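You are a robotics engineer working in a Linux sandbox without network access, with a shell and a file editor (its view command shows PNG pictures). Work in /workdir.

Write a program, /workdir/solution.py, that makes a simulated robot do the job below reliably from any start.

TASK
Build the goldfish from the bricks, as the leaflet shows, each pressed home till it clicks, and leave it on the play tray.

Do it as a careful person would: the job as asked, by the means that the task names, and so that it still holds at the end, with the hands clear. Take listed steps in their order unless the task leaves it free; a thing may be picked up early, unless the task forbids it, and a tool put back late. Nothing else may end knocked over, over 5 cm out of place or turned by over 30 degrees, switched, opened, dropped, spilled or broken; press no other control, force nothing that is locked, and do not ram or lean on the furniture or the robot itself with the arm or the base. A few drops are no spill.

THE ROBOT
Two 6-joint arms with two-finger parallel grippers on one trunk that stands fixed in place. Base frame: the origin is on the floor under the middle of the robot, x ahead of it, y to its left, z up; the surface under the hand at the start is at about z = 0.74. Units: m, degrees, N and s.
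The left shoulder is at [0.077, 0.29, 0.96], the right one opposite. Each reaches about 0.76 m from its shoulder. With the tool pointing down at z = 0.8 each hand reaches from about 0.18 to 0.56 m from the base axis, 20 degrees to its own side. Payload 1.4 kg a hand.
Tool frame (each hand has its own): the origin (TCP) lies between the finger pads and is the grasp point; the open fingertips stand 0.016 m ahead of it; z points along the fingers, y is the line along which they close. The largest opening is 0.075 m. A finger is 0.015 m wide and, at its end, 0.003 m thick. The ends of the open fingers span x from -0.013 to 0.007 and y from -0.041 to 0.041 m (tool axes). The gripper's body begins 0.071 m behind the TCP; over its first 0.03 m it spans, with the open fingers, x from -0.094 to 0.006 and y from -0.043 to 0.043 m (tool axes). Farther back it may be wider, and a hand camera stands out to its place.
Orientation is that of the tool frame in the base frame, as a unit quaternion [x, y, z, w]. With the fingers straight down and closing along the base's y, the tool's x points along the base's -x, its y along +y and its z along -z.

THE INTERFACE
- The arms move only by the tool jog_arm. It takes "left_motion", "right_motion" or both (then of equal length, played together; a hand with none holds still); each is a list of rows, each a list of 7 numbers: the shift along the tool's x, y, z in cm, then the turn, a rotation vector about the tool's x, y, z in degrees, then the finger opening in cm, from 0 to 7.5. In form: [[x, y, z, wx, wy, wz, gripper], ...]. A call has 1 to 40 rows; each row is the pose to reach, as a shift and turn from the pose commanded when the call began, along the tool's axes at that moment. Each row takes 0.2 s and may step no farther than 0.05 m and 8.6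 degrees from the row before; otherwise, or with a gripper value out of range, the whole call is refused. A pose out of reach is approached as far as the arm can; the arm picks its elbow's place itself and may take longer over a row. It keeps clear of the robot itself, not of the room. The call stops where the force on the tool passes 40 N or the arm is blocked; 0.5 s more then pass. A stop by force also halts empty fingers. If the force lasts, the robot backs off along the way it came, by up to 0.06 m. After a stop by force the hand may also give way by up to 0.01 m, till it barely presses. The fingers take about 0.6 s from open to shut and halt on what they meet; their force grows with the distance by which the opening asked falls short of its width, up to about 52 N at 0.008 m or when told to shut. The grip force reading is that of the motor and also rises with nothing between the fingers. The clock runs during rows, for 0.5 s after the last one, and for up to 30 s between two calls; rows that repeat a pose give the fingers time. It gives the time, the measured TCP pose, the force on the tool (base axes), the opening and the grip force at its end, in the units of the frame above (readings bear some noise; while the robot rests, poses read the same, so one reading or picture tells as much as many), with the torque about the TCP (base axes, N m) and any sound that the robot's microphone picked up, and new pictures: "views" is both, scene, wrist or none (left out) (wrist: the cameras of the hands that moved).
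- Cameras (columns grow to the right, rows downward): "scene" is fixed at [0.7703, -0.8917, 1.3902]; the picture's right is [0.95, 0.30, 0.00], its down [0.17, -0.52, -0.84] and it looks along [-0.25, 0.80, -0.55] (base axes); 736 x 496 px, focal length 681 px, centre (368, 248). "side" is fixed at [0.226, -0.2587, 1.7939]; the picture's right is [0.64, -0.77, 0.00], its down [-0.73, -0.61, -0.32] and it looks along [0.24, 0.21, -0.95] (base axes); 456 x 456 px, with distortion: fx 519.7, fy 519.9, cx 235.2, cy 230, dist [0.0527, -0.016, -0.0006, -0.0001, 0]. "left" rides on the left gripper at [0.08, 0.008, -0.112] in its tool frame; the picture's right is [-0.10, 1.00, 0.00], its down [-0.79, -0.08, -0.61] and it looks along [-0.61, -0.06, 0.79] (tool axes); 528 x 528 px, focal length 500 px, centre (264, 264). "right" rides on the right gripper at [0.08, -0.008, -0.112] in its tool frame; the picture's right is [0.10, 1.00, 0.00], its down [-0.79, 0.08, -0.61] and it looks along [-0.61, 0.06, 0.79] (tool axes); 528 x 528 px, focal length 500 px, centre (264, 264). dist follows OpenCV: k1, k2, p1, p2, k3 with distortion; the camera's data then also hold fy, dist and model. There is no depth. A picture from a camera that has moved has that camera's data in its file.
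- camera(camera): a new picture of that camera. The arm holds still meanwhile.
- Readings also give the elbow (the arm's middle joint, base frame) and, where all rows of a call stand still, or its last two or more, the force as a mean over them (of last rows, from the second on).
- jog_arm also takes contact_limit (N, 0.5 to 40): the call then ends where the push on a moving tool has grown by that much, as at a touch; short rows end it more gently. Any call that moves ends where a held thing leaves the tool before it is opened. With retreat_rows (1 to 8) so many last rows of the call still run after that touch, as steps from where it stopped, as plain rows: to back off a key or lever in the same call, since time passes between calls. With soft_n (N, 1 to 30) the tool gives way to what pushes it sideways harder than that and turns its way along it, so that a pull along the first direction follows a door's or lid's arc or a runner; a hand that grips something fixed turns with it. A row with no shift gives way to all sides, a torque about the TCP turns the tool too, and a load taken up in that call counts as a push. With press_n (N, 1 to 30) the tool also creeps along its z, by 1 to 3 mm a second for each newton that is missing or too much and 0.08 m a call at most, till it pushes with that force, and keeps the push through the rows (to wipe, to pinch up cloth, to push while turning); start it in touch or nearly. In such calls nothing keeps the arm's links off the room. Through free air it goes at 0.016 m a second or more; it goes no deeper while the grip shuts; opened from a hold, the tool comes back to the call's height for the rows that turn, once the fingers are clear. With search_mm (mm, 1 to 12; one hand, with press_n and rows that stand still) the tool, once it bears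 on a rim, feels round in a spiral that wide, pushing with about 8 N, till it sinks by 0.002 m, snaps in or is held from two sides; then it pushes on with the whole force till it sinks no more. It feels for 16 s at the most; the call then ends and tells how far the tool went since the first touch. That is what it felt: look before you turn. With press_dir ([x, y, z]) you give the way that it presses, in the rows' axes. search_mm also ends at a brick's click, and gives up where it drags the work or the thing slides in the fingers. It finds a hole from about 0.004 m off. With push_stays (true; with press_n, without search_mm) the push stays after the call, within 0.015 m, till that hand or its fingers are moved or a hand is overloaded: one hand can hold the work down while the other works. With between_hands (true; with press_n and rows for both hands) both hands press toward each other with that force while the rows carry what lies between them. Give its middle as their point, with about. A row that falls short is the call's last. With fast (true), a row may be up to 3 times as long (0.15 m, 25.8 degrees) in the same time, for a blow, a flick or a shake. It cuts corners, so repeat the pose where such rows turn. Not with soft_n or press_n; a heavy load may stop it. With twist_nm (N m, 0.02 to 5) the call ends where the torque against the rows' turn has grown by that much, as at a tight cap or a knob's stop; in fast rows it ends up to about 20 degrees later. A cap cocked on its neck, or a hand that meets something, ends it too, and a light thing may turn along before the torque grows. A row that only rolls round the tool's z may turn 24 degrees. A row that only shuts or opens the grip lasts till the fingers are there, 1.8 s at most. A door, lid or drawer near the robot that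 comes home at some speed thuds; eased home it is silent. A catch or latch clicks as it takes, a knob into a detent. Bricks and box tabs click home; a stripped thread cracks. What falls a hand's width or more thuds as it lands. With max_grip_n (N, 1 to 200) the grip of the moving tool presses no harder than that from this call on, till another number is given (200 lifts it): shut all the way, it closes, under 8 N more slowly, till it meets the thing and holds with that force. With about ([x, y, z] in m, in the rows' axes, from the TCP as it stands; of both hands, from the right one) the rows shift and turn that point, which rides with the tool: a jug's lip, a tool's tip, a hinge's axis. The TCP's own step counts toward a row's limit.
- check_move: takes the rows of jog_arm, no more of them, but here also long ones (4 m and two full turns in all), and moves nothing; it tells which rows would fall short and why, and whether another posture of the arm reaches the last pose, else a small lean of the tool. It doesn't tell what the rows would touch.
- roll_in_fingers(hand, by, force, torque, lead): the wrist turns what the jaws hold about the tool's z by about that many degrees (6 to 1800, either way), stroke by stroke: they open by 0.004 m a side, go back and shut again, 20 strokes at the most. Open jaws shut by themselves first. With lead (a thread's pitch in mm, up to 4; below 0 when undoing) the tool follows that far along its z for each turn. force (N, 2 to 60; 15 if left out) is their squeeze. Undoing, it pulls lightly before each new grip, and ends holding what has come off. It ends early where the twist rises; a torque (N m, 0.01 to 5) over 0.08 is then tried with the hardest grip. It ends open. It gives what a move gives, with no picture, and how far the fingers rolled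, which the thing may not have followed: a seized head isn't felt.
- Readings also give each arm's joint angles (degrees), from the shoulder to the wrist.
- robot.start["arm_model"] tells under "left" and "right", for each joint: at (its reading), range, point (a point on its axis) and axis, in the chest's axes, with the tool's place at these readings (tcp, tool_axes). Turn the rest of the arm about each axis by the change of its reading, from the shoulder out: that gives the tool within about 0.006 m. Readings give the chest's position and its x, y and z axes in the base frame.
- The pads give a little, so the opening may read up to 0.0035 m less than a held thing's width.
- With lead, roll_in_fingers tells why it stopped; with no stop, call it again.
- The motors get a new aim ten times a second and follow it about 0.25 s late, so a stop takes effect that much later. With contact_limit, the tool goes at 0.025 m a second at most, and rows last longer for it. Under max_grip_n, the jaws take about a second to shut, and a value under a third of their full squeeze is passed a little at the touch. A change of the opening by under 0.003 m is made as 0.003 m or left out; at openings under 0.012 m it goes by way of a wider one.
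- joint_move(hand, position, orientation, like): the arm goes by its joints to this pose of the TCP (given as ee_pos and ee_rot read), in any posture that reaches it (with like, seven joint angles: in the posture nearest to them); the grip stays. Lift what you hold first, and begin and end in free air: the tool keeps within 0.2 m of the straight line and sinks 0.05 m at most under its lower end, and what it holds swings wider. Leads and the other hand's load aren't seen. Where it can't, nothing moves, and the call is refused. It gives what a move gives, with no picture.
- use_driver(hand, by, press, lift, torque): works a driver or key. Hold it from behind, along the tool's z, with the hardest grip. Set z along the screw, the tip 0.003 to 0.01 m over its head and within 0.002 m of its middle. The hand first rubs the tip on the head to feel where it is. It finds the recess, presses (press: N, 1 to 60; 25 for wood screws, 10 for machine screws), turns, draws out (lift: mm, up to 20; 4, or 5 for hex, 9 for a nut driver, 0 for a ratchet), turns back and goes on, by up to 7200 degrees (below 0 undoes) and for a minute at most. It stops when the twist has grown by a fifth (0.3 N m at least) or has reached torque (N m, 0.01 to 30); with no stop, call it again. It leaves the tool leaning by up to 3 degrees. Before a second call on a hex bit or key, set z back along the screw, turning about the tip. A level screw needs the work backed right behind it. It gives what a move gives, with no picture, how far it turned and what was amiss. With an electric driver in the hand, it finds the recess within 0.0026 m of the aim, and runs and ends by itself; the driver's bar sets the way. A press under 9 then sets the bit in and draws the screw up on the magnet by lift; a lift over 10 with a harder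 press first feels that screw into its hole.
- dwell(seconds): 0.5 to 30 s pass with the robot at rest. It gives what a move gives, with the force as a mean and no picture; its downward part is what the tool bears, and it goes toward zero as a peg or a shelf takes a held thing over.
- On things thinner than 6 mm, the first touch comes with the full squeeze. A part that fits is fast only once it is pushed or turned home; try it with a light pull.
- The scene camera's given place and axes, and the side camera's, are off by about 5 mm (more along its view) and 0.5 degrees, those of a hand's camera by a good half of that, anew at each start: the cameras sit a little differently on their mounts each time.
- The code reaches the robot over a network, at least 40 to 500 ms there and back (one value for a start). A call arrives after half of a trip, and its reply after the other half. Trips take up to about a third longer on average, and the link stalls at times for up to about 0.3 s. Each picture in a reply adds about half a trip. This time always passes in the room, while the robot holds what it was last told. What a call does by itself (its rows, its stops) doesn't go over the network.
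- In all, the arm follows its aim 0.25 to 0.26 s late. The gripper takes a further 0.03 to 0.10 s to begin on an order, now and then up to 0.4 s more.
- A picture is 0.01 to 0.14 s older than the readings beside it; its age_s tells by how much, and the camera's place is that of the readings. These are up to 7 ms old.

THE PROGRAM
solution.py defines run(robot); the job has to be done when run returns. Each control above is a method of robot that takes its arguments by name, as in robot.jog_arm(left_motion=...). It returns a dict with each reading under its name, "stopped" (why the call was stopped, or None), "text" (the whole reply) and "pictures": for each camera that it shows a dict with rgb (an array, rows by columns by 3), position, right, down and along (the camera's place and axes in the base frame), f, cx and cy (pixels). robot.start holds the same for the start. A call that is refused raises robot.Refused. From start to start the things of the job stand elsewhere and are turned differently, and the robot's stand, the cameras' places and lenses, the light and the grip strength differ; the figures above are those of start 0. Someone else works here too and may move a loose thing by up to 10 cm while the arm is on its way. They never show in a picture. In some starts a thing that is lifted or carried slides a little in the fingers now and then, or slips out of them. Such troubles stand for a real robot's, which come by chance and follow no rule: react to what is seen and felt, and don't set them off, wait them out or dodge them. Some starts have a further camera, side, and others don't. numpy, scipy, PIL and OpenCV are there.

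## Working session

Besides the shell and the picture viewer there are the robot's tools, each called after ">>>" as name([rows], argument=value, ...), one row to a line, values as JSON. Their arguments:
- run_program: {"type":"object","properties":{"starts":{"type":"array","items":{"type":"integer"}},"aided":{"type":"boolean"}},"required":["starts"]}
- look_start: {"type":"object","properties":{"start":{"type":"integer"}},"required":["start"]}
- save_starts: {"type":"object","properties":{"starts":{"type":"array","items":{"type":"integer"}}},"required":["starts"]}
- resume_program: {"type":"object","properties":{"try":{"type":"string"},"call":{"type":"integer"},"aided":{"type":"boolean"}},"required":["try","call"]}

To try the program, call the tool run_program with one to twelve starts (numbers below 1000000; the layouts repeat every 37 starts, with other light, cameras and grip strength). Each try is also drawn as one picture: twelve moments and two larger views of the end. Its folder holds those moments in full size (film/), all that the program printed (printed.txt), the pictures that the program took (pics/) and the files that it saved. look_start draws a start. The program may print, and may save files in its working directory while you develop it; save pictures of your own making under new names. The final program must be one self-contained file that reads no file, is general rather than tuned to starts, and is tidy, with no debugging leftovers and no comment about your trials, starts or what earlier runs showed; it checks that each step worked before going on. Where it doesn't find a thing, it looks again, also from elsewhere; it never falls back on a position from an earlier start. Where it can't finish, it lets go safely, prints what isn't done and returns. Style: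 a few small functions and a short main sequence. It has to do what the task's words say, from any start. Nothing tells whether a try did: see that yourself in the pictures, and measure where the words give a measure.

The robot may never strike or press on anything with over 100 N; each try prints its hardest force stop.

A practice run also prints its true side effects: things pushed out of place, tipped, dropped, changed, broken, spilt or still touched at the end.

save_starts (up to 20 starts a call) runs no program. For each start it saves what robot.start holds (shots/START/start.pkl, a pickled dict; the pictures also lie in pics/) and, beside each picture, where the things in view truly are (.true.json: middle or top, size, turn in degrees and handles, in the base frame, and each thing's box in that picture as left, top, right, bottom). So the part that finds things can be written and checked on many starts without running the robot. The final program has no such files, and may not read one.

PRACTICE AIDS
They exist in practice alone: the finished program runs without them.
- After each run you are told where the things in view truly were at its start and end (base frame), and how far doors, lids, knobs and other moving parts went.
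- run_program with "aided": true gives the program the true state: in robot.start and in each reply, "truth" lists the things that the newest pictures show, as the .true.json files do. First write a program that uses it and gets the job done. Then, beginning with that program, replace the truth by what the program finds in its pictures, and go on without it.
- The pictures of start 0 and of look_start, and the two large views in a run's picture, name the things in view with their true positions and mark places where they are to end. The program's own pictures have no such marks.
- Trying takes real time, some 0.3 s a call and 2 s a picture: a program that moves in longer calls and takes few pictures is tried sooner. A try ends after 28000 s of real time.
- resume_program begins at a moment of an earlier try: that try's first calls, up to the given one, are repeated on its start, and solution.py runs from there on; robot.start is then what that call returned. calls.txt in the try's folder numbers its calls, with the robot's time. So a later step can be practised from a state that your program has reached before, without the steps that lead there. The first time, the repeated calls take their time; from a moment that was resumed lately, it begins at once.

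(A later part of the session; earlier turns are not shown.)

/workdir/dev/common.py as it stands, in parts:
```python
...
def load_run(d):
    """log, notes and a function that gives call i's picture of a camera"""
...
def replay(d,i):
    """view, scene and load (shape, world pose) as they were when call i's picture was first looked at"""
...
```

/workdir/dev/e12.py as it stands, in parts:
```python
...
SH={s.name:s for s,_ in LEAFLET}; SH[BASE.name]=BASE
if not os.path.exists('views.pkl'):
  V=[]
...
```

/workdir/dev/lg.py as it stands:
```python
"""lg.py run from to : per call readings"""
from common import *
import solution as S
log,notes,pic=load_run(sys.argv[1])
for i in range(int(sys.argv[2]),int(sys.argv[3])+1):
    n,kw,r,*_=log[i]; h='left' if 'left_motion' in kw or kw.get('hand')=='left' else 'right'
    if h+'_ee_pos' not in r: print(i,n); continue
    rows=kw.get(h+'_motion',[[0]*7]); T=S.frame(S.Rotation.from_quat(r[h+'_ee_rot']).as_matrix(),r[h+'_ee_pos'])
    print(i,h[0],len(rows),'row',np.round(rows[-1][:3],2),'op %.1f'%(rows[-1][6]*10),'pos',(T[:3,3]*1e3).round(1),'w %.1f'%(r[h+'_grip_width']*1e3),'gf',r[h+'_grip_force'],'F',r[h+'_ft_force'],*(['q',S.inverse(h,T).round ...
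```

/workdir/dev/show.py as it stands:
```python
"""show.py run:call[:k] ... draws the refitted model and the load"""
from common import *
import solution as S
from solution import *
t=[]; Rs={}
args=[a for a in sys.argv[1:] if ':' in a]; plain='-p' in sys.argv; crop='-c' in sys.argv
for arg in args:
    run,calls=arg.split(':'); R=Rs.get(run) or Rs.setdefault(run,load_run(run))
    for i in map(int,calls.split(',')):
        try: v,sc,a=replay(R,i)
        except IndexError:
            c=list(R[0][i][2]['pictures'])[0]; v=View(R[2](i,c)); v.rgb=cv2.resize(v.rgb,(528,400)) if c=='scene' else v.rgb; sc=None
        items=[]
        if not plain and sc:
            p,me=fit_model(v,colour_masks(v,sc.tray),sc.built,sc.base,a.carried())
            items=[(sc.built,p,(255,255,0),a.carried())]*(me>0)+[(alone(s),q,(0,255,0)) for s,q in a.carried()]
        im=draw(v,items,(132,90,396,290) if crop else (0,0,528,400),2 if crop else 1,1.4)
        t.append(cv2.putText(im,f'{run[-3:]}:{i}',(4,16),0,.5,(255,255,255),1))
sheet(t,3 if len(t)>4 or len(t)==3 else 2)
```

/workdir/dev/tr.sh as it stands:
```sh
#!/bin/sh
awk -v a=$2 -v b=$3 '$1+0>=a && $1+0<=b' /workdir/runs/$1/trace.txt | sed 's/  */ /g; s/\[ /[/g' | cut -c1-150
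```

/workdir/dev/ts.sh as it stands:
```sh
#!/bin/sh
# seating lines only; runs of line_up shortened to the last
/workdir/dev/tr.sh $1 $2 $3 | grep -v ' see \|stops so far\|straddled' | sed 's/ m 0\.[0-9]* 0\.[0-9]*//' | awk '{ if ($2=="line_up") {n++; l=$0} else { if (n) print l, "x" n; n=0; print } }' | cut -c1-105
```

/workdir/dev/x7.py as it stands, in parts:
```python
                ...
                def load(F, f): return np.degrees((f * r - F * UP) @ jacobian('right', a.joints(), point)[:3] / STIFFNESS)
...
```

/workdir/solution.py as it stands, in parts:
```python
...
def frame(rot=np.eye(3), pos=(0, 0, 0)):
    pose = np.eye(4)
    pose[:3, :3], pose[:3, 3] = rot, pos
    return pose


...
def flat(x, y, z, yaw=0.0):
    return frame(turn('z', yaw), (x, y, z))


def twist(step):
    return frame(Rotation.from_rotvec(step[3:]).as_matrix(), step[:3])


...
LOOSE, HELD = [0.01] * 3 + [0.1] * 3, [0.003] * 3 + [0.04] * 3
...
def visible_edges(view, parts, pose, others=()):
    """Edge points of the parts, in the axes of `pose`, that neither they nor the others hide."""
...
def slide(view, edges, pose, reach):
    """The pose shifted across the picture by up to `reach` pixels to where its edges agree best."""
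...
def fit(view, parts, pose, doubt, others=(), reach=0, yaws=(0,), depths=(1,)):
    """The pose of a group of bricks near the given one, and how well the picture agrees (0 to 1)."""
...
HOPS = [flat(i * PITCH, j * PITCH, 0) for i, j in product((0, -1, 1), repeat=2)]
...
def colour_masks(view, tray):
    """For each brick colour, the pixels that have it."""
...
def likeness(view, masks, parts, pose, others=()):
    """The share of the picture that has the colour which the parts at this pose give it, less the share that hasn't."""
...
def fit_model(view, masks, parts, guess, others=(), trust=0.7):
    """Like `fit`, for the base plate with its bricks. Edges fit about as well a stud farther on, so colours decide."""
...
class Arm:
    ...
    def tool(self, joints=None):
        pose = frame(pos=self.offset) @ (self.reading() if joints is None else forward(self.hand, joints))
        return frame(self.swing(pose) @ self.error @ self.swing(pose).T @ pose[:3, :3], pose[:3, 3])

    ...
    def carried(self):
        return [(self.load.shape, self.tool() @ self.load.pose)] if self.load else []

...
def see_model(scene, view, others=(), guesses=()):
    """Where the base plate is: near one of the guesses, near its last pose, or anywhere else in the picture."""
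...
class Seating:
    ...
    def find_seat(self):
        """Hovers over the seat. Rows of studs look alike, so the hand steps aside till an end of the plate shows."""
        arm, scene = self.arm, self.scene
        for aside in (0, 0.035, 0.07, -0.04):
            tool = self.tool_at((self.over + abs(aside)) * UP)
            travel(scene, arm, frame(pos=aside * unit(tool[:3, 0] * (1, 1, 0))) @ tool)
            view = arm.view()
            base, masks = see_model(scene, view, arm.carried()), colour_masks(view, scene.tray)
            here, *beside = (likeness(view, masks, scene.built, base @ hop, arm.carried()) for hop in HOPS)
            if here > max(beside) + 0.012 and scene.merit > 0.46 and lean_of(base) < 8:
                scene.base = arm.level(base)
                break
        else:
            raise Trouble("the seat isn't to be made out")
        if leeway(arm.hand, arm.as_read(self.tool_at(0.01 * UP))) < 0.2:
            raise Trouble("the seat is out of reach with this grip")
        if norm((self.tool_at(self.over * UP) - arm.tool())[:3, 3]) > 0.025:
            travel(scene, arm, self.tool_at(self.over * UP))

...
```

View /workdir/dev/v.png

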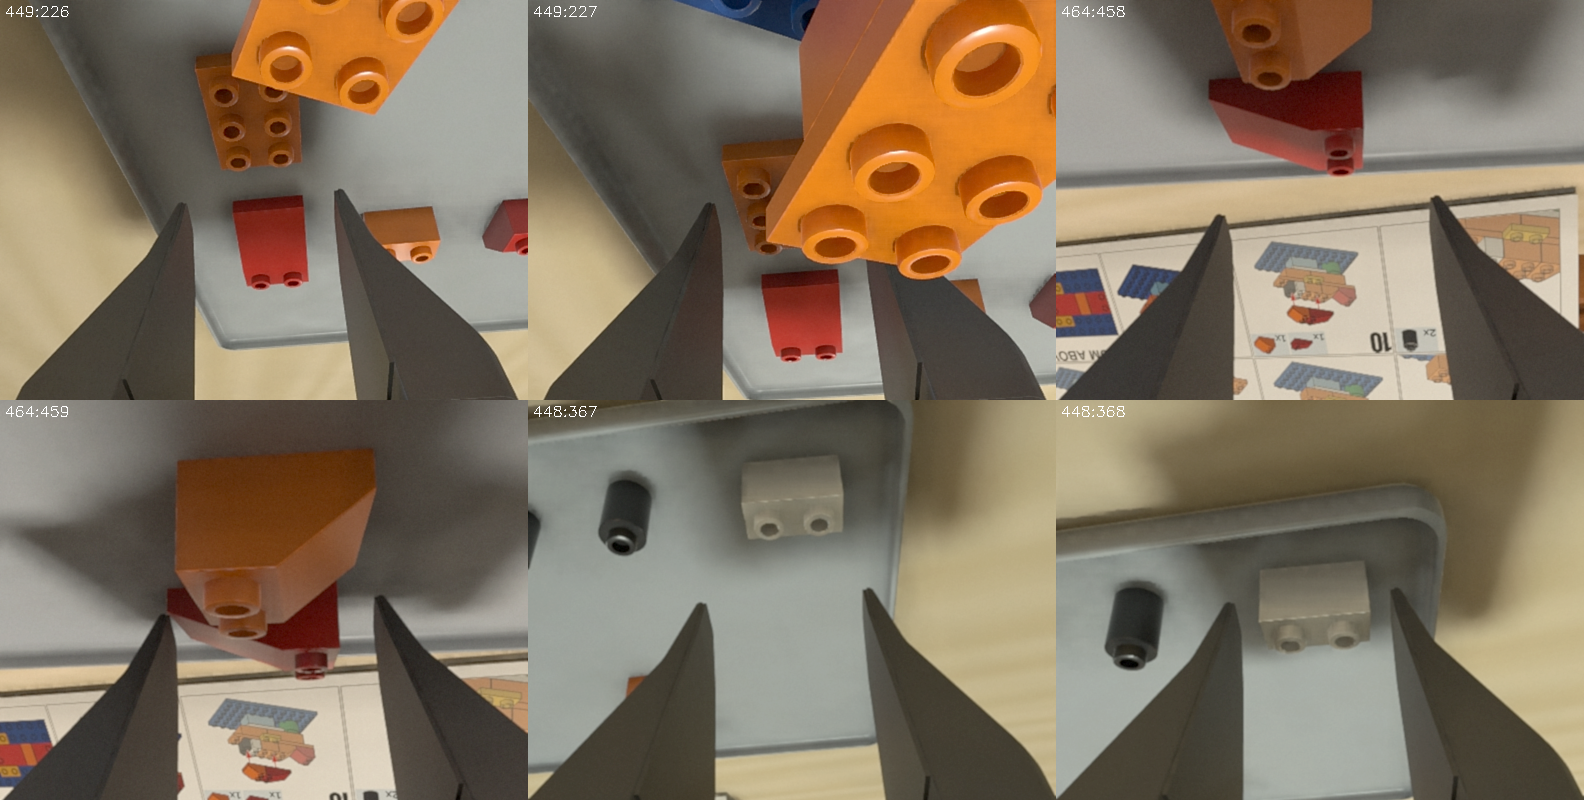

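```bash
cd /workdir/dev; ./ts.sh 018_start457 277 313; python lg.py 018_start457 296 305;  echo; ./ts.sh 018_start448 260 284; python lg.py 018_start448 266 269
```

```text
277 take red 2x2 sloped brick right yaw 0 tilt 16 tip [0. 0. 8.65] at [442.4 89. 744. 64.8 0. ]
283 load [0.58 0.57 0.35 -0.08 0.2 -0.48] 0.67
283 held [3.1 -0.14 2.5 -0.8 0.06 0.17] 0.67 0.031
284 level right [-1.72 4.04 -2.79] [-0.75 -5.91 -3.53] [479.5 -27.9 744. 94.8 0. ]
284 load [-1.01 -0.45 0.34 -0.76 0.81 -0.87] 0.62
284 finish [-2.21 1.61 32.24 32.02 -0.72 1.24] d -0.3 F 0.0
285 come_ne [-2.94 -3.01 14.95 14.93 0.08 0.11] d -0.3 F 0.6
285 attempt aim 0.0 0.0 away [-0.33 -0.94 0. ] side -1 q [24. 45. 72. 55. 19. -73.]
286 line_up [-3. -0.02 15.16 14.98 0.12 1.04] d -0.3 F 0.1 x1
287 draw_in [-4.29 0.07 4.23 4.02 0.04 1.04] d -0.3 F 5.7
288 draw_in [-1.98 0.01 4.22 3.98 0.09 1.26] d -0.28 F 2.5
289 draw_in [-2.02 -0. 4.22 3.98 0.07 1.26] d -0.32 F 3.2
290 draw_in [0.4 -0.51 2.78 2.56 0.04 1.18] d -0.35 F 2.3
291 heard: pop
291 press_h [0.24 -0.34 -0.24 -0.29 -0.19 0.29] d -0.35 F 18.5
292 press_h [0.19 -0.35 -0.48 -0.54 -0.1 0.31] d -0.35 F 21.0
293 heard: click
303 TROUBLE in play the right arm was stopped: stopped in row 5 (right hand): the force on the tool passe
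305 tamped red 2x2 sloped brick True unclicked 2
305 find_model None 0.0
305 TROUBLE in see_model the base plate isn't where it was
305 RECOVER
309 find_model [458.7 17.8 740.9 -90. 1.2] 0.43
309 level right [-1.81 2.84 -2.81] [-0.75 -5.91 -0.8 ] [461.8 18.8 744. -90. 0. ]
309 plate [461.8 18.8 744. -90. 0. ]
309 STEP 13 red 2x2 sloped brick
309 find_model [461.8 18.8 744. -90. 0. ] 0.43
310 find_model None 0.0
310 TROUBLE in see_model the base plate isn't where it was
310 RECOVER
313 find_model [455. 17.2 746.4 89.6 1.2] 0.53
313 level right [-1.29 1.73 -2.81] [-0.75 -5.91 -4.57] [456. 20.2 744. 89.6 0. ]
313 plate [456. 20.2 744. 89.6 0. ]
313 STEP 13 red 2x2 sloped brick
313 TROUBLE in check_latest the red 2x2 sloped brick hasn't stayed on its studs
313 RECOVER
296 r 4 row [-0.79 -0.16 -3.2 ] op 4.6 pos [485.5 -94.  889.4] w 5.4 gf 0.0 F [-0.1, -0.9, -1.0] P
297 r 7 row [1.27 0.8  5.4 ] op 4.6 pos [483.4 -96.2 850.6] w 5.4 gf 0.1 F [-0.1, 0.6, 1.3] P
298 r 9 row [ 0.23 -0.2   0.17] op 4.6 pos [485.9 -95.8 848.2] w 5.4 gf 0.0 F [-0.9, -0.5, 1.0] P
299 r 6 row [0.43 0.81 1.61] op 4.6 pos [485.4 -96.1 842.3] w 5.8 gf 0.2 F [0.2, 0.9, 7.3] P
300 r 5 row [0.3  0.72 0.56] op 4.6 pos [484.4 -96.1 841.5] w 5.4 gf 0.1 F [-2.9, -0.7, 6.1] P
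301 r 5 row [0.89 1.67 2.31] op 4.6 pos [483.7 -95.4 840. ] w 5.4 gf 0.1 F [1.5, 0.2, 14.7] P
302 r 5 row [0.95 1.75 2.68] op 4.6 pos [481.4 -95.5 837.2] w 5.4 gf 0.1 F [0.0, 0.4, 22.0] P
303 r 5 row [0.98 1.68 2.71] op 4.6 pos [ 439.2 -130.   759.8] w 5.4 gf 0.2 F [0.3, 0.8, 1.1] heard: pop P
304 r 2 row [-0.  0.  0.] op 4.6 pos [ 439.1 -130.3  759.8] w 5.4 gf 0.1 F [-0.1, -0.3, 1.0] 
305 r 5 row [-0.55  0.52 -4.09] op 4.6 pos [ 439.2 -129.8  789.6] w 5.4 gf 0.1 F [-0.5, -0.2, -1.4] P

260 DONE 11 unclicked 0 merit 0.62 clock 746.9 real 1394
260 STEP 12 red 2x2 sloped brick
260 take red 2x2 sloped brick left yaw -180 tilt 23 tip [0. 0. 9.34] at [480.8 187.4 744. 88.9 0. ]
266 load [0.16 1.81 0.51 -0.15 -1.03 0.74] 0.5
266 held [0.55 -0.36 -0.34 -1.74 -1.48 0.55] 0.5 0.0308
267 level left [-0.07 -0.77 2.85] [-4.04 -1.48 -2.95] [444.9 -5.9 744. 92.5 0. ]
267 finish [1.4 -2.9 35.56 35.18 -0.88 2.08] d 0.32 F -1.0
268 find_model None 0.0
268 TROUBLE in see_model the base plate isn't where it was
268 RECOVER
270 find_model [435.9 -2.7 738.2 87.9 2. ] 0.24
271 find_model [445.5 -15.6 754.1 92. 0.1] 0.44
272 find_model [423.4 -5.9 750. 85.2 0.8] 0.18
273 find_model [445.4 -15.4 754.2 92. 0.1] 0.44
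274 find_model [423.9 -6.2 750.4 85.1 1.5] 0.18
275 find_model [445.5 -15.6 754. 92. 0.1] 0.44
276 find_model [435.7 -2.6 741.8 82.2 1.5] 0.16
277 find_model [445.5 -15.5 754.1 92. 0. ] 0.44
278 find_model [437.2 -0.3 744.6 82.2 2.4] 0.17
279 find_model [445.6 -15.7 754. 92. 0.1] 0.44
279 put_down [422.3 107.9 744. -120. 0. ]
280 load [-0.15 -0.19 -0.09 -0.41 0.68 0.59] 0.5
283 TROUBLE in free_hand the base plate isn't to be seen
283 RECOVER
266 l 3 row [-1.48  0.12 -3.41] op 0.0 pos [479.2 177.2 792.1] w 30.8 gf 56.9 F [0.5, -0.1, -0.8] P
267 l 14 row [-24.55  -1.44   4.34] op 0.0 pos [452.  -65.4 864.6] w 30.8 gf 57.3 F [-1.8, 2.7, -1.0] P
268 l 11 row [0.29 0.39 1.57] op 0.0 pos [451.  -67.4 834.8] w 30.8 gf 56.9 F [4.7, -4.3, 0.1] P
269 l 6 row [-0.64 -0.39 -1.67] op 0.0 pos [452.2 -65.9 864.6] w 30.8 gf 56.9 F [-3.5, 3.8, -0.5] 
```

```bash
cd /workdir/dev; python lg.py 018_start457 289 295 -q; python show.py 018_start457:290,292,295 018_start448:267,268,270
```

```text
289 r 5 row [-0.02 -0.06 -0.03] op 0.0 pos [484.1 -93.1 828.4] w 31.0 gf 57.1 F [-3.3, -1.3, 3.2] q [ 24.1  47.3  71.6  54.9  19.4 -73.2] P
290 r 5 row [-0.12 -0.37 -0.07] op 0.0 pos [486.6 -92.5 827. ] w 31.0 gf 57.5 F [-1.1, -1.4, 2.3] q [ 24.1  48.   70.7  55.   19.3 -73.2] P
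291 r 5 row [3.45 4.61 4.38] op 0.0 pos [484.3 -93.  820.8] w 31.0 gf 57.7 F [1.9, 1.6, 18.5] q [ 24.4  47.4  73.3  52.5  18.6 -73. ] heard: pop P
292 r 5 row [0.87 1.17 1.46] op 0.0 pos [481.5 -93.8 817.9] w 31.0 gf 56.5 F [0.4, 1.2, 21.0] q [ 24.7  47.2  74.1  52.1  18.  -72.9] P
293 r 4 row [-4.02 -3.68 -7.07] op 0.0 pos [484.6 -91.  824.7] w 31.0 gf 57.0 F [0.6, 0.0, 3.9] q [ 24.7  46.4  74.2  51.6  18.2 -72.6] heard: click 
294 r 4 row [-0.44 -0.36 -0.56] op 45.0 pos [484.1 -91.1 823.2] w 44.6 gf 0.1 F [0.8, 0.4, 0.0] q [ 24.8  46.5  74.3  51.4  18.2 -72.6] 
295 r 5 row [-1.42 -0.27 -3.82] op 45.0 pos [484.  -91.6 853.3] w 44.6 gf 0.0 F [0.3, 0.6, -2.2] q [ 24.8  45.   69.8  57.9  18.1 -72.6] P
```

View /workdir/dev/v.png

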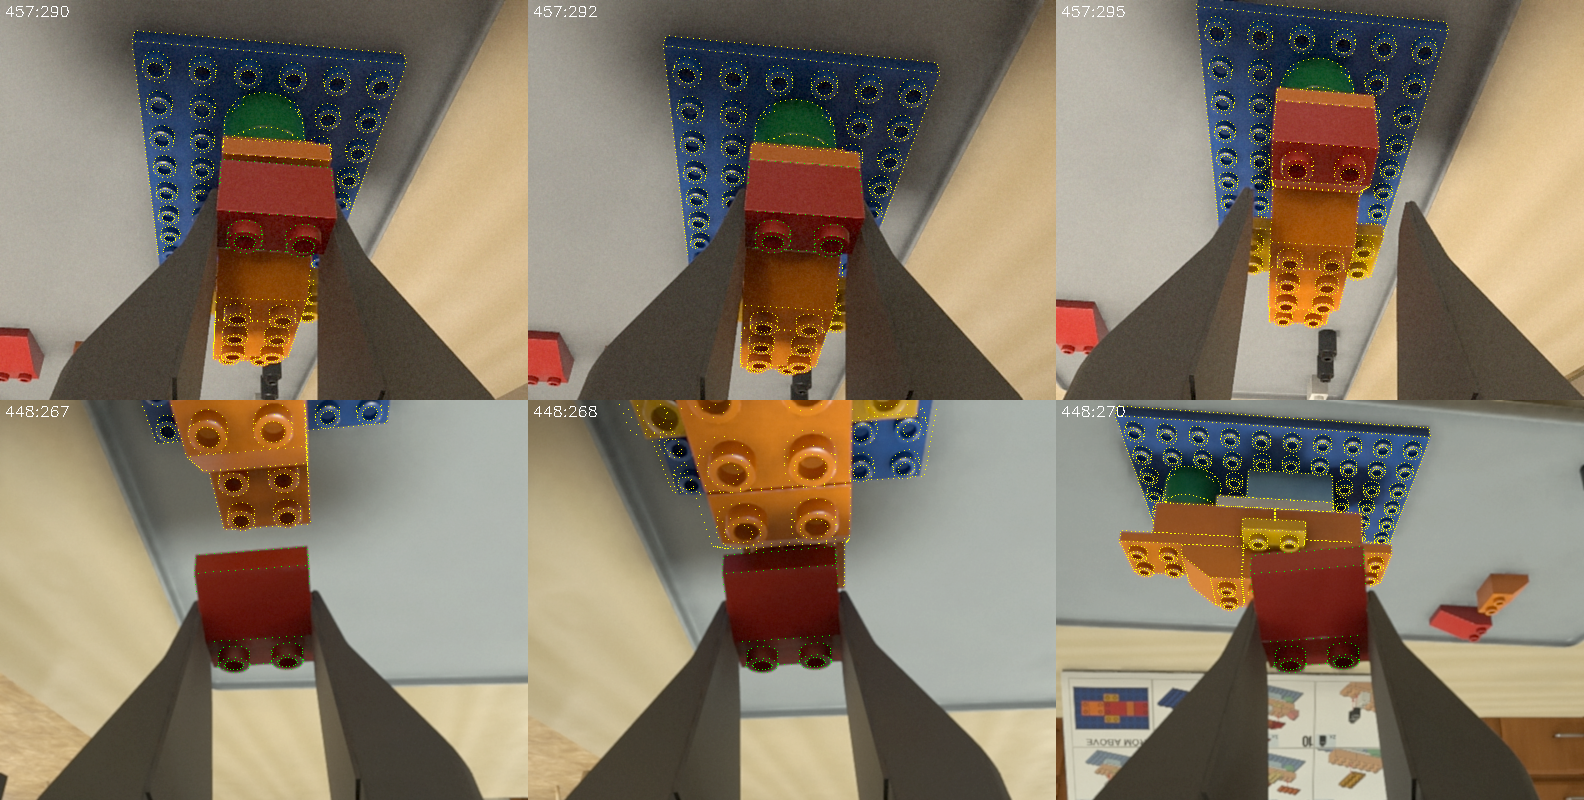

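```bash
cd /workdir/dev; ./ts.sh 018_start480 171 223 | cut -c1-100; python lg.py 018_start480 195 195 -q; python lg.py 018_start446 105 105 -q;  python lg.py 018_start475 104 104 -q; grep -h "out of reach" ../runs/018*/trace.txt | cut -c1-220; python show.py 018_start480:179,180,209,210 018_start464:339 018_start457:81
```

```text
171 DONE 6 unclicked 0 merit 0.62 clock 453.5 real 829
171 STEP 7 yellow 2x4 plate
171 take yellow 2x4 plate right yaw -90 tilt 16 tip [0. 0. 2.85] at [531.8 -210.4 744. 91. 0. ]
175 load [-1.7 -0.06 0.04 0.61 0.07 -0.17] 0.56
175 held [-0.01 -1.52 -1.34 2.39 0.79 0.03] 0.56 0.0626
179 level right [-0.27 -2.4 -4.16] [2.48 11.17 -2.14] [478.3 2.3 744. 92. 0. ]
180 find_model [490.2 -1.9 742. 91.1 0.5] 0.63
180 TROUBLE in look the base plate has moved
180 RECOVER
182 find_model [493.9 -2.4 739.2 90.8 0.5] 0.59
182 level right [-0.65 -2.73 -4.15] [2.48 11.17 2.98] [495. -3. 744. 90.8 0. ]
182 put_down [502.3 -137.7 744. -165. 0. ]
183 load [-0.04 -0.21 -0.04 -0.63 -0.1 0.19] 0.61
186 plate [495. -3. 744. 90.8 0. ]
186 STEP 7 yellow 2x4 plate
186 take yellow 2x4 plate right yaw -90 tilt 23 tip [0. 0. 3.54] at [503.4 -141.4 744. 14.7 0. ]
191 load [-0.1 0.04 0.19 0.4 -0.02 0.06] 0.61
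191 held [-0.25 0.14 -1.66 -0.16 2.78 0.14] 0.61 0.0626
192 find_model [484.4 3.5 748.4 91.7 0.9] 0.6
193 find_model [489.1 -14.8 748.6 -88.8 0.6] 0.59
195 TROUBLE in travel the right arm didn't get where it was sent
195 RECOVER
198 find_model [489.5 -15.1 741.3 91.1 0.9] 0.34
199 find_model [472.1 -6. 753. 91.1 1.8] 0.39
200 find_model [492.1 -19.2 743.9 90.9 2.4] 0.58
200 level right [0.41 -4.93 -4.17] [2.48 11.17 3.61] [494.2 -13.1 744. 90.9 0. ]
200 put_down [542. -181. 744. 165. 0.]
201 load [0.06 -0.47 -0.36 0.09 -0.01 -0.15] 0.62
204 plate [494.2 -13.1 744. 90.9 0. ]
204 STEP 7 yellow 2x4 plate
204 take yellow 2x4 plate right yaw -90 tilt 23 tip [0. 0. 3.54] at [543.5 -180.2 744. 164.9 0. ]
209 load [2.17 -0.04 0.19 0.47 -0.01 0.12] 0.59
209 held [-0.1 -0.8 -0.71 -1.4 1.16 0.13] 0.59 0.0626
210 find_model [456.2 -60.7 740.5 11.8 0.9] 0.17
210 TROUBLE in see_model the base plate isn't where it was
210 RECOVER
212 find_model [496.4 -10.1 742.8 90.8 0.7] 0.6
212 level right [0.86 -4.36 -4.19] [2.48 11.17 6.18] [494.5 -10. 744. 90.8 0. ]
212 put_down [502.3 -137.7 744. -165. 0. ]
213 load [-0.02 0.11 0.12 -0.23 0.2 -0.21] 0.61
216 plate [494.5 -10. 744. 90.8 0. ]
216 STEP 7 yellow 2x4 plate
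216 take yellow 2x4 plate right yaw -90 tilt 23 tip [0. 0. 3.54] at [502.5 -137.4 744. 14.9 0. ]
221 load [-1.46 0.33 0.18 0.19 -0.09 0.3 ] 0.6
221 held [-0.12 3.23 -0.54 1.54 1.23 0.45] 0.6 0.0626
222 find_model [463.1 -44.3 744.7 18.7 0.5] 0.15
222 TROUBLE in see_model the base plate isn't where it was
222 RECOVER
195 r 6 row [-7.39  0.48  8.38] op 0.0 pos [475.5   8.2 864.7] w 62.6 gf 56.0 F [-4.4, -3.0, -1.3] q [ 33.6  67.3  25.8  80.3  21.7 -58.9] P
105 r 6 row [-9.4   1.42  6.01] op 0.0 pos [477.1 -20.7 853.4] w 30.7 gf 53.6 F [-0.4, 0.3, -0.2] q [ 35.8  68.7  25.5  83.9   7.3 -61.6] P
104 l 4 row [ 3.35  1.26 -2.43] op 0.0 pos [507.9 -11.1 873.3] w 30.8 gf 56.4 F [3.8, -1.4, 0.0] q [ -27.5   67.5   26.8   82.7  -10.  -111.6] P
```

View /workdir/dev/v.png

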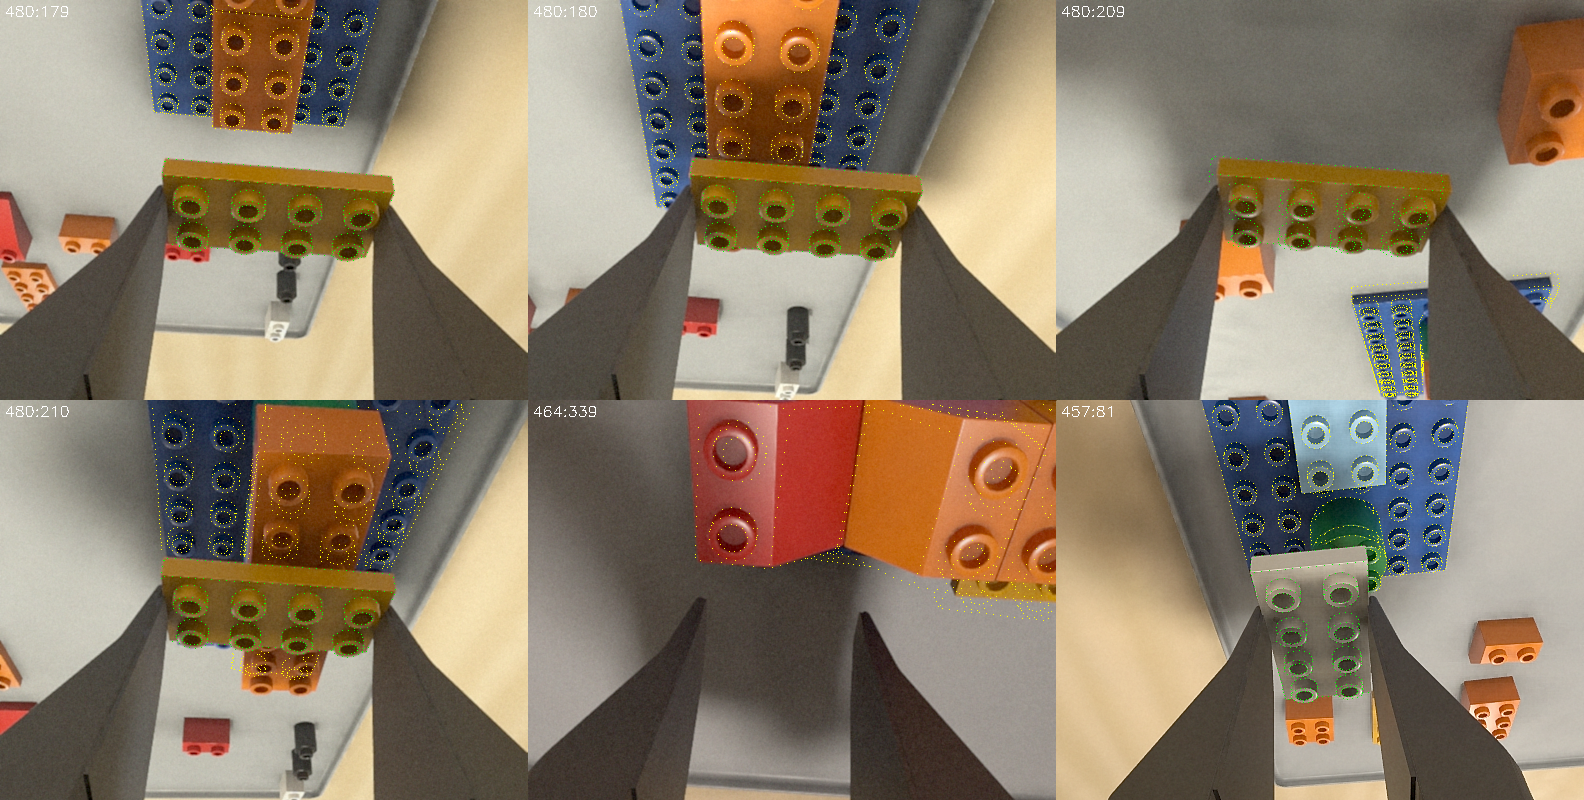

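```bash
cd /workdir/dev; ./tr.sh 018_start464 332 341 | cut -c1-120; cat > e44.py <<'E'
"""collect hover / near views with their accepted model poses"""
from common import *
from solution import *
out=[]
for d in sorted(glob.glob('/workdir/runs/018*')):
    d=d.split('/')[-1]; R=load_run(d); o=[]
    for l in open(f'/workdir/runs/{d}/trace.txt'):
        w=l.split()
        if w[1] in('finish','come_ne') and (w[1]=='finish' or first) or 'made out' in l:
            first=w[1]=='finish'; i=int(w[0])
            v,sc,a=replay(R,i); m=colour_masks(v,sc.tray)
            try: p=see_model(sc,v,a.carried())
            except Trouble: continue
            here,*b=(likeness(v,m,sc.built,p@h,a.carried()) for h in HOPS)
            out.append((d,i,w[1],len(sc.built),p,sc.merit))
            if w[1]!='come_ne': o.append('%d:%.0f'%(len(sc.built),1e3*(here-max(b)))+('!%.2f'%sc.merit if 'made' in l else ''))
    print(d[-3:],*o,flush=True)
pickle.dump(out,open('views.pkl','wb'))
E
timeout 570 python e44.py
```

```text
332 DONE 13 unclicked 0 merit 0.53 clock 808.2 real 1505
332 STEP 14 black 1x1 round brick
332 take black 1x1 round brick left yaw -30 tilt 42 tip [0. 0. 15.01] at [505.9 165.8 744. -60. 0. ]
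333 TROUBLE in see_brick the black 1x1 round brick isn't where it was
333 RECOVER
336 find_model [479.7 -64.2 744.1 71.9 1.5] 0.53
336 level left [0.39 -0.08 2.66] [3.78 -0.45 -3.49] [479.7 -68.2 744. 71.9 0. ]
337 noted left 4 of 4 []
339 find_model None 0.0
339 TROUBLE in see_model the base plate isn't where it was
339 RECOVER
446 1:46 2:7 3:70 4:2 5:6 6:23 7:12 8:84 9:34 10:96 11:59 12:24 13:43 14:57 15:54 16:52 17:42
448 1:50 2:21 3:99 4:-0 5:9 6:7 7:6 8:51 9:32 10:30 11:32 12:21 12:23 13:43 14:48 15:55 16:49 17:39
449 1:19 2:1 3:58 4:13 5:21 6:16 7:13 8:55
450 1:43 2:1 3:74 4:1 5:80 6:16 7:1 8:40 9:38 10:32 11:53 12:51 13:28 14:55 14:51 15:48 16:55 17:41
457 1:48 2:23 3:70 4:12!0.69 4:-0 5:5 6:12 7:-0 8:40 9:39 10:30 11:31 12:51
462 1:11!0.71 1:27 2:-0 3:32 4:2 5:79 6:21 7:14 8:98 9:45 10:91 11:55 12:23 13:31 14:96 15:90 16:61 17:45
464 1:49 2:13 3:63 4:2 5:66 6:11 7:5 8:36 9:105 10:29 11:13 12:40 13:14 14:37 15:34
465 1:49 2:60 3:55 4:2 5:25 6:4 7:7 8:32 9:83 10:39 11:27 12:43 13:30 14:31 15:32 16:54 17:35
468 1:17 2:23 3:99 4:3 5:28 6:10 7:17 8:60 9:114 10:23 11:38 12:27 13:41 14:58 15:101 16:54 17:37
475 1:51 2:69 3:74 4:2 5:14 6:24 7:1 8:36 9:41 10:33 11:56 12:53 13:33 14:29 15:31 16:42 17:15
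479 1:47 2:0 3:72 4:0 5:7 6:25 7:0 8:58 9:39 10:129 11:38 12:22 13:26 14:34 15:57 16:50 17:40
480 1:44 2:62 3:73 4:-0 5:74 6:22
```

```bash
cd /workdir/dev; cat > e45.py <<'E'
from common import *
from solution import *
import solution as S
V=pickle.load(open('views.pkl','rb')); rng=np.random.default_rng(1)
def cast(view,parts,guess,others,keep=5,st=.0053,zs=(-.004,0,.004),yaws=(-2,0,2),reach=24):
    edges=visible_edges(view,parts,guess,others)
    starts=[slide(view,edges,guess@flat(*c),reach) for c in product((-st,0,st),(-st,0,st),zs,yaws)]
    return max((fit(view,parts,s,LOOSE,others,6) for s,_ in sorted(starts,key=merit_of)[-keep:]),key=merit_of)[0]
def cast2(view,parts,guess,others):
    p=cast(view,parts,guess,others,3,.008,yaws=(0,))
    return cast(view,parts,p,others,3,.003,(-.003,0,.003),(-1.5,0,1.5),12)
M={'plain':lambda v,p,g,o:g,'cast':cast,'wide':lambda v,p,g,o:cast(v,p,g,o,8,.0107,reach=30),'two':cast2}
res={k:[] for k in M}; T={k:0 for k in M}; last=None
for d,i,kind,n,true,merit in V[int(sys.argv[1])::5]:
    if d!=last: R=load_run(d); last=d
    v,sc,a=replay(R,i); m=colour_masks(v,sc.tray); c=a.tool()[:3,3]
    g=frame(pos=c+rng.normal(0,1,3)*(.007,.007,.003))@twist(np.r_[0,0,0,rng.normal(0,.025,3)])@frame(pos=-c)@true
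    for k,f in M.items():
        t=time.time(); s=f(v,sc.built,g,a.carried()); p,me=fit_model(v,m,sc.built,s,a.carried()); T[k]+=time.time()-t
        res[k].append(1 if norm((p-true)[:3,3])<.003 else 2 if me>.93*merit else 0)
for k in M: r=np.array(res[k]); print(k,'ok',(r==1).sum(),'alias',(r==2).sum(),'bad',(r==0).sum(),'t %.2f'%(T[k]/len(r)))
E
(timeout 570 python e45.py 0 > o0 & timeout 570 python e45.py 2 > o1; wait; cat o0 o1)
```

```text
plain ok 64 alias 0 bad 8 t 0.26
cast ok 72 alias 0 bad 0 t 0.91
wide ok 71 alias 1 bad 0 t 1.25
two ok 72 alias 0 bad 0 t 1.09
plain ok 61 alias 0 bad 11 t 0.25
cast ok 71 alias 0 bad 1 t 0.86
wide ok 72 alias 0 bad 0 t 1.16
two ok 71 alias 0 bad 1 t 1.02
```

```bash
cd /workdir/dev; for d in ../runs/01[678]*; do awk -v d=${d##*start} '$2=="STEP"{s=$3} /pop/{printf "%s s%s@%s:%s; ", d, s, $1, substr($0,index($0,"heard")+7)}' $d/trace.txt; done; echo; for d in ../runs/01[78]*; do awk -v d=${d##*start} '$2=="STEP"{s=$3} /tamped/{printf "%s s%s@%s:%s %s>%s; ", d, s, $1, $3,$4,$NF}' $d/trace.txt; done; echo; ./ts.sh 018_start448 290 366 | cut -c1-90
```

```text
370 s14@354:pop']; 371 s6@138:click, pop']; 371 s13@418:click, pop']; 371 s15@502:pop']; 373 s13@303:pop']; 373 s13@309:pop']; 390 s14@358:pop']; 408 s3@80:pop; 408 s13@342:pop; 409 s12@279:pop; 409 s12@284:click, pop, click; 413 s10@355:click, pop; 413 s12@404:click, pop; 425 s14@324:click, pop; 448 s12@324:pop, click; 448 s15@473:pop; 450 s15@541:pop; 457 s10@243:click, pop; 457 s12@291:pop; 462 s14@386:pop; 464 s12@262:pop; 464 s15@383:pop; 464 s15@430:pop; 468 s16@353:pop, pop; 475 s13@326:click, pop; 475 s15@416:click, pop; 475 s15@419:pop; 479 s14@296:pop; 479 s15@307:pop; 480 s6@167:click, pop; 
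29 s13@303:white 1x2>0; 408 s10@268:orange 2x2>0; 408 s13@350:white 1x2>0; 408 s15@480:black 1x1>1; 408 s15@487:black 1x1>1; 408 s15@495:white 1x2>1; 408 s17@552:orange 2x2>2; 408 s17@560:red 2x3>2; 408 s17@560:black 1x1>2; 408 s17@560:black 1x1>2; 408 s17@560:white 1x2>2; 408 s17@568:red 2x2>2; 409 s13@329:white 1x2>0; 413 s6@270:orange 2x3>0; 413 s10@358:orange 2x2>0; 413 s12@414:red 2x2>0; 413 s13@436:white 1x2>0; 413 s15@529:black 1x1>0; 413 s17@593:orange 2x2>0; 415 s10@184:orange 2x2>0; 425 s4@115:white 2x4>0; 425 s13@298:white 1x2>0; 425 s14@334:black 1x1>0; 431 s12@262:red 2x2>0; 431 s16@423:red 2x3>0; 446 s17@425:orange 2x2>0; 448 s10@246:orange 2x2>0; 448 s13@351:red 2x2>1; 448 s13@358:orange 2x2>1; 448 s13@366:orange 2x2>1; 448 s17@547:orange 2x2>1; 448 s17@554:red 2x3>1; 448 s17@554:black 1x1>1; 448 s17@554:black 1x1>1; 448 s17@554:white 1x2>1; 448 s17@562:red 2x2>1; 450 s15@557:black 1x1>1; 450 s15@564:black 1x1>1; 450 s15@571:white 1x2>1; 450 s17@612:orange 2x2>0; 457 s10@252:orange 2x2>0; 457 s12@305:red 2x2>2; 462 s14@394:black 1x1>0; 464 s10@231:orange 2x2>0; 464 s12@283:red 2x2>1; 464 s12@291:orange 2x2>1; 464 s12@299:orange 2x2>0; 464 s15@440:black 1x1>1; 464 s15@448:black 1x1>1; 464 s15@457:white 1x2>0; 465 s10@243:orange 2x2>0; 465 s16@444:red 2x3>0; 468 s16@389:red 2x3>1; 468 s16@394:black 1x1>0; 475 s13@336:white 1x2>0; 475 s15@425:black 1x1>1; 475 s15@430:black 1x1>0; 475 s17@509:orange 2x2>0; 479 s12@261:red 2x2>0; 479 s14@303:black 1x1>0; 479 s15@334:black 1x1>1; 479 s15@341:black 1x1>1; 479 s15@347:white 1x2>0; 480 s1@47:green 2x2>0; 
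290 find_model [423.3 -6.3 749.8 88.4 1. ] 0.19
291 find_model [445.6 -15.6 753.9 92. 0.1] 0.44
292 find_model [444.9 -15.3 738. 92.1 0.4] 0.51
292 level left [0.3 -0.73 2.84] [-4.04 -1.48 3.92] [445.2 -14.4 744. 92.1 0. ]
292 plate [445.2 -14.4 744. 92.1 0. ]
292 STEP 12 red 2x2 sloped brick
292 take red 2x2 sloped brick left yaw -180 tilt 23 tip [0. 0. 13.34] at [420.1 105. 744. 
297 load [0.26 2.3 1.3 0.64 0.32 0.18] 0.54
297 held [-1.87 -0.65 0.21 -3.12 -1.32 0.96] 0.54 0.0306
298 level left [0.09 -0.6 2.85] [-4.04 -1.48 -3.52] [445.7 -7.3 744. 92.4 0. ]
298 finish [3.08 -7.14 24.28 24.09 -0.11 1.02] d 0.04 F -0.8
299 come_ne [-0.15 -4.07 7.89 7.73 -0. 0.76] d 0.04 F -0.7
299 attempt aim 0.0 0.0 away [0.67 -0.74 0. ] side 1 q [-40. 67. 33. 68. -21. 49.]
300 find_model None 0.0
305 line_up [2.52 -0.2 6.59 6.02 0.27 3.14] d 0.04 F 1.6 x6
306 draw_in [1.95 -0.84 1.98 1.66 0.31 2.14] d 0.04 F 0.4
307 back_of [1.11 1.88 11.7 11.21 0.19 2.72] d -3.64 F 0.7
308 come_ne [-3.94 0.67 9.52 9.38 0.26 0.64] d -3.64 F 0.4
308 attempt aim 0.0 -0.32 away [0.67 -0.74 -0. ] side 1 q [-40. 66. 35. 67. -21. 48.]
309 find_model None 0.0
312 line_up [2.92 0.48 8.81 8.72 1.02 0.61] d -3.64 F 0.7 x4
313 draw_in [0.09 1.51 4.88 4.78 0.53 0.54] d -3.64 F 4.6
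314 back_of [2.02 0.68 12.21 12.1 0.57 0.68] d -3.64 F -0.2
315 come_ne [3.42 -1.47 16.19 16.12 -0.28 0.39] d -3.64 F -0.2
315 attempt aim 0.0 0.4 away [0.66 -0.75 -0. ] side 1 q [-39. 68. 29. 71. -21. 49.]
322 line_up [0.03 -0.34 5.87 5.34 0.01 2.7 ] d -3.64 F -0.9 x7
323 draw_in [0.18 -0.45 4.85 4.22 0.02 3.19] d -3.64 F 6.7
324 heard: pop, click
324 find_model None 0.0
324 TROUBLE in see_model the base plate isn't where it was
327 find_model None 0.0
327 TROUBLE in see_model the base plate isn't where it was
327 RECOVER
331 find_model [441.4 -10.8 736.8 92. 1. ] 0.5
331 level left [0.32 -1.55 2.84] [-4.04 -1.48 3.03] [444.1 -11.2 744. 92. 0. ]
331 plate [444.1 -11.2 744. 92. 0. ]
331 STEP 13 red 2x2 sloped brick
333 find_model None 0.0
333 TROUBLE in see_model the base plate isn't where it was
333 RECOVER
336 find_model [437.6 -3.9 745.1 88.9 0.7] 0.32
337 find_model [443.9 -12.9 756.5 92.1 0.2] 0.44
338 find_model [432.7 -3.4 745.1 84.4 0.7] 0.21
339 find_model [444. -13.1 756.2 92.1 0.2] 0.44
340 find_model [432.4 -3.8 745.1 84.6 0.9] 0.21
341 find_model [444. -13.2 756.1 92. 0.2] 0.44
342 find_model [446.9 -1.1 741.1 92. 1.9] 0.51
342 level left [-0.74 -3.17 2.86] [-4.04 -1.48 5.04] [447.8 -6.1 744. 92. 0. ]
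342 plate [447.8 -6.1 744. 92. 0. ]
342 STEP 13 red 2x2 sloped brick
344 find_model None 0.0
351 tamped red 2x2 sloped brick True unclicked 1
358 tamped orange 2x2 brick True unclicked 1
366 tamped orange 2x2 sloped brick True unclicked 1
366 DONE 12 unclicked 1 merit 0.5 clock 1047.7 real 1895
366 STEP 13 white 1x2 brick
366 take white 1x2 brick left yaw -270 tilt 23 tip [0. 0. 13.34] at [409.4 266.8 744. -91.
```

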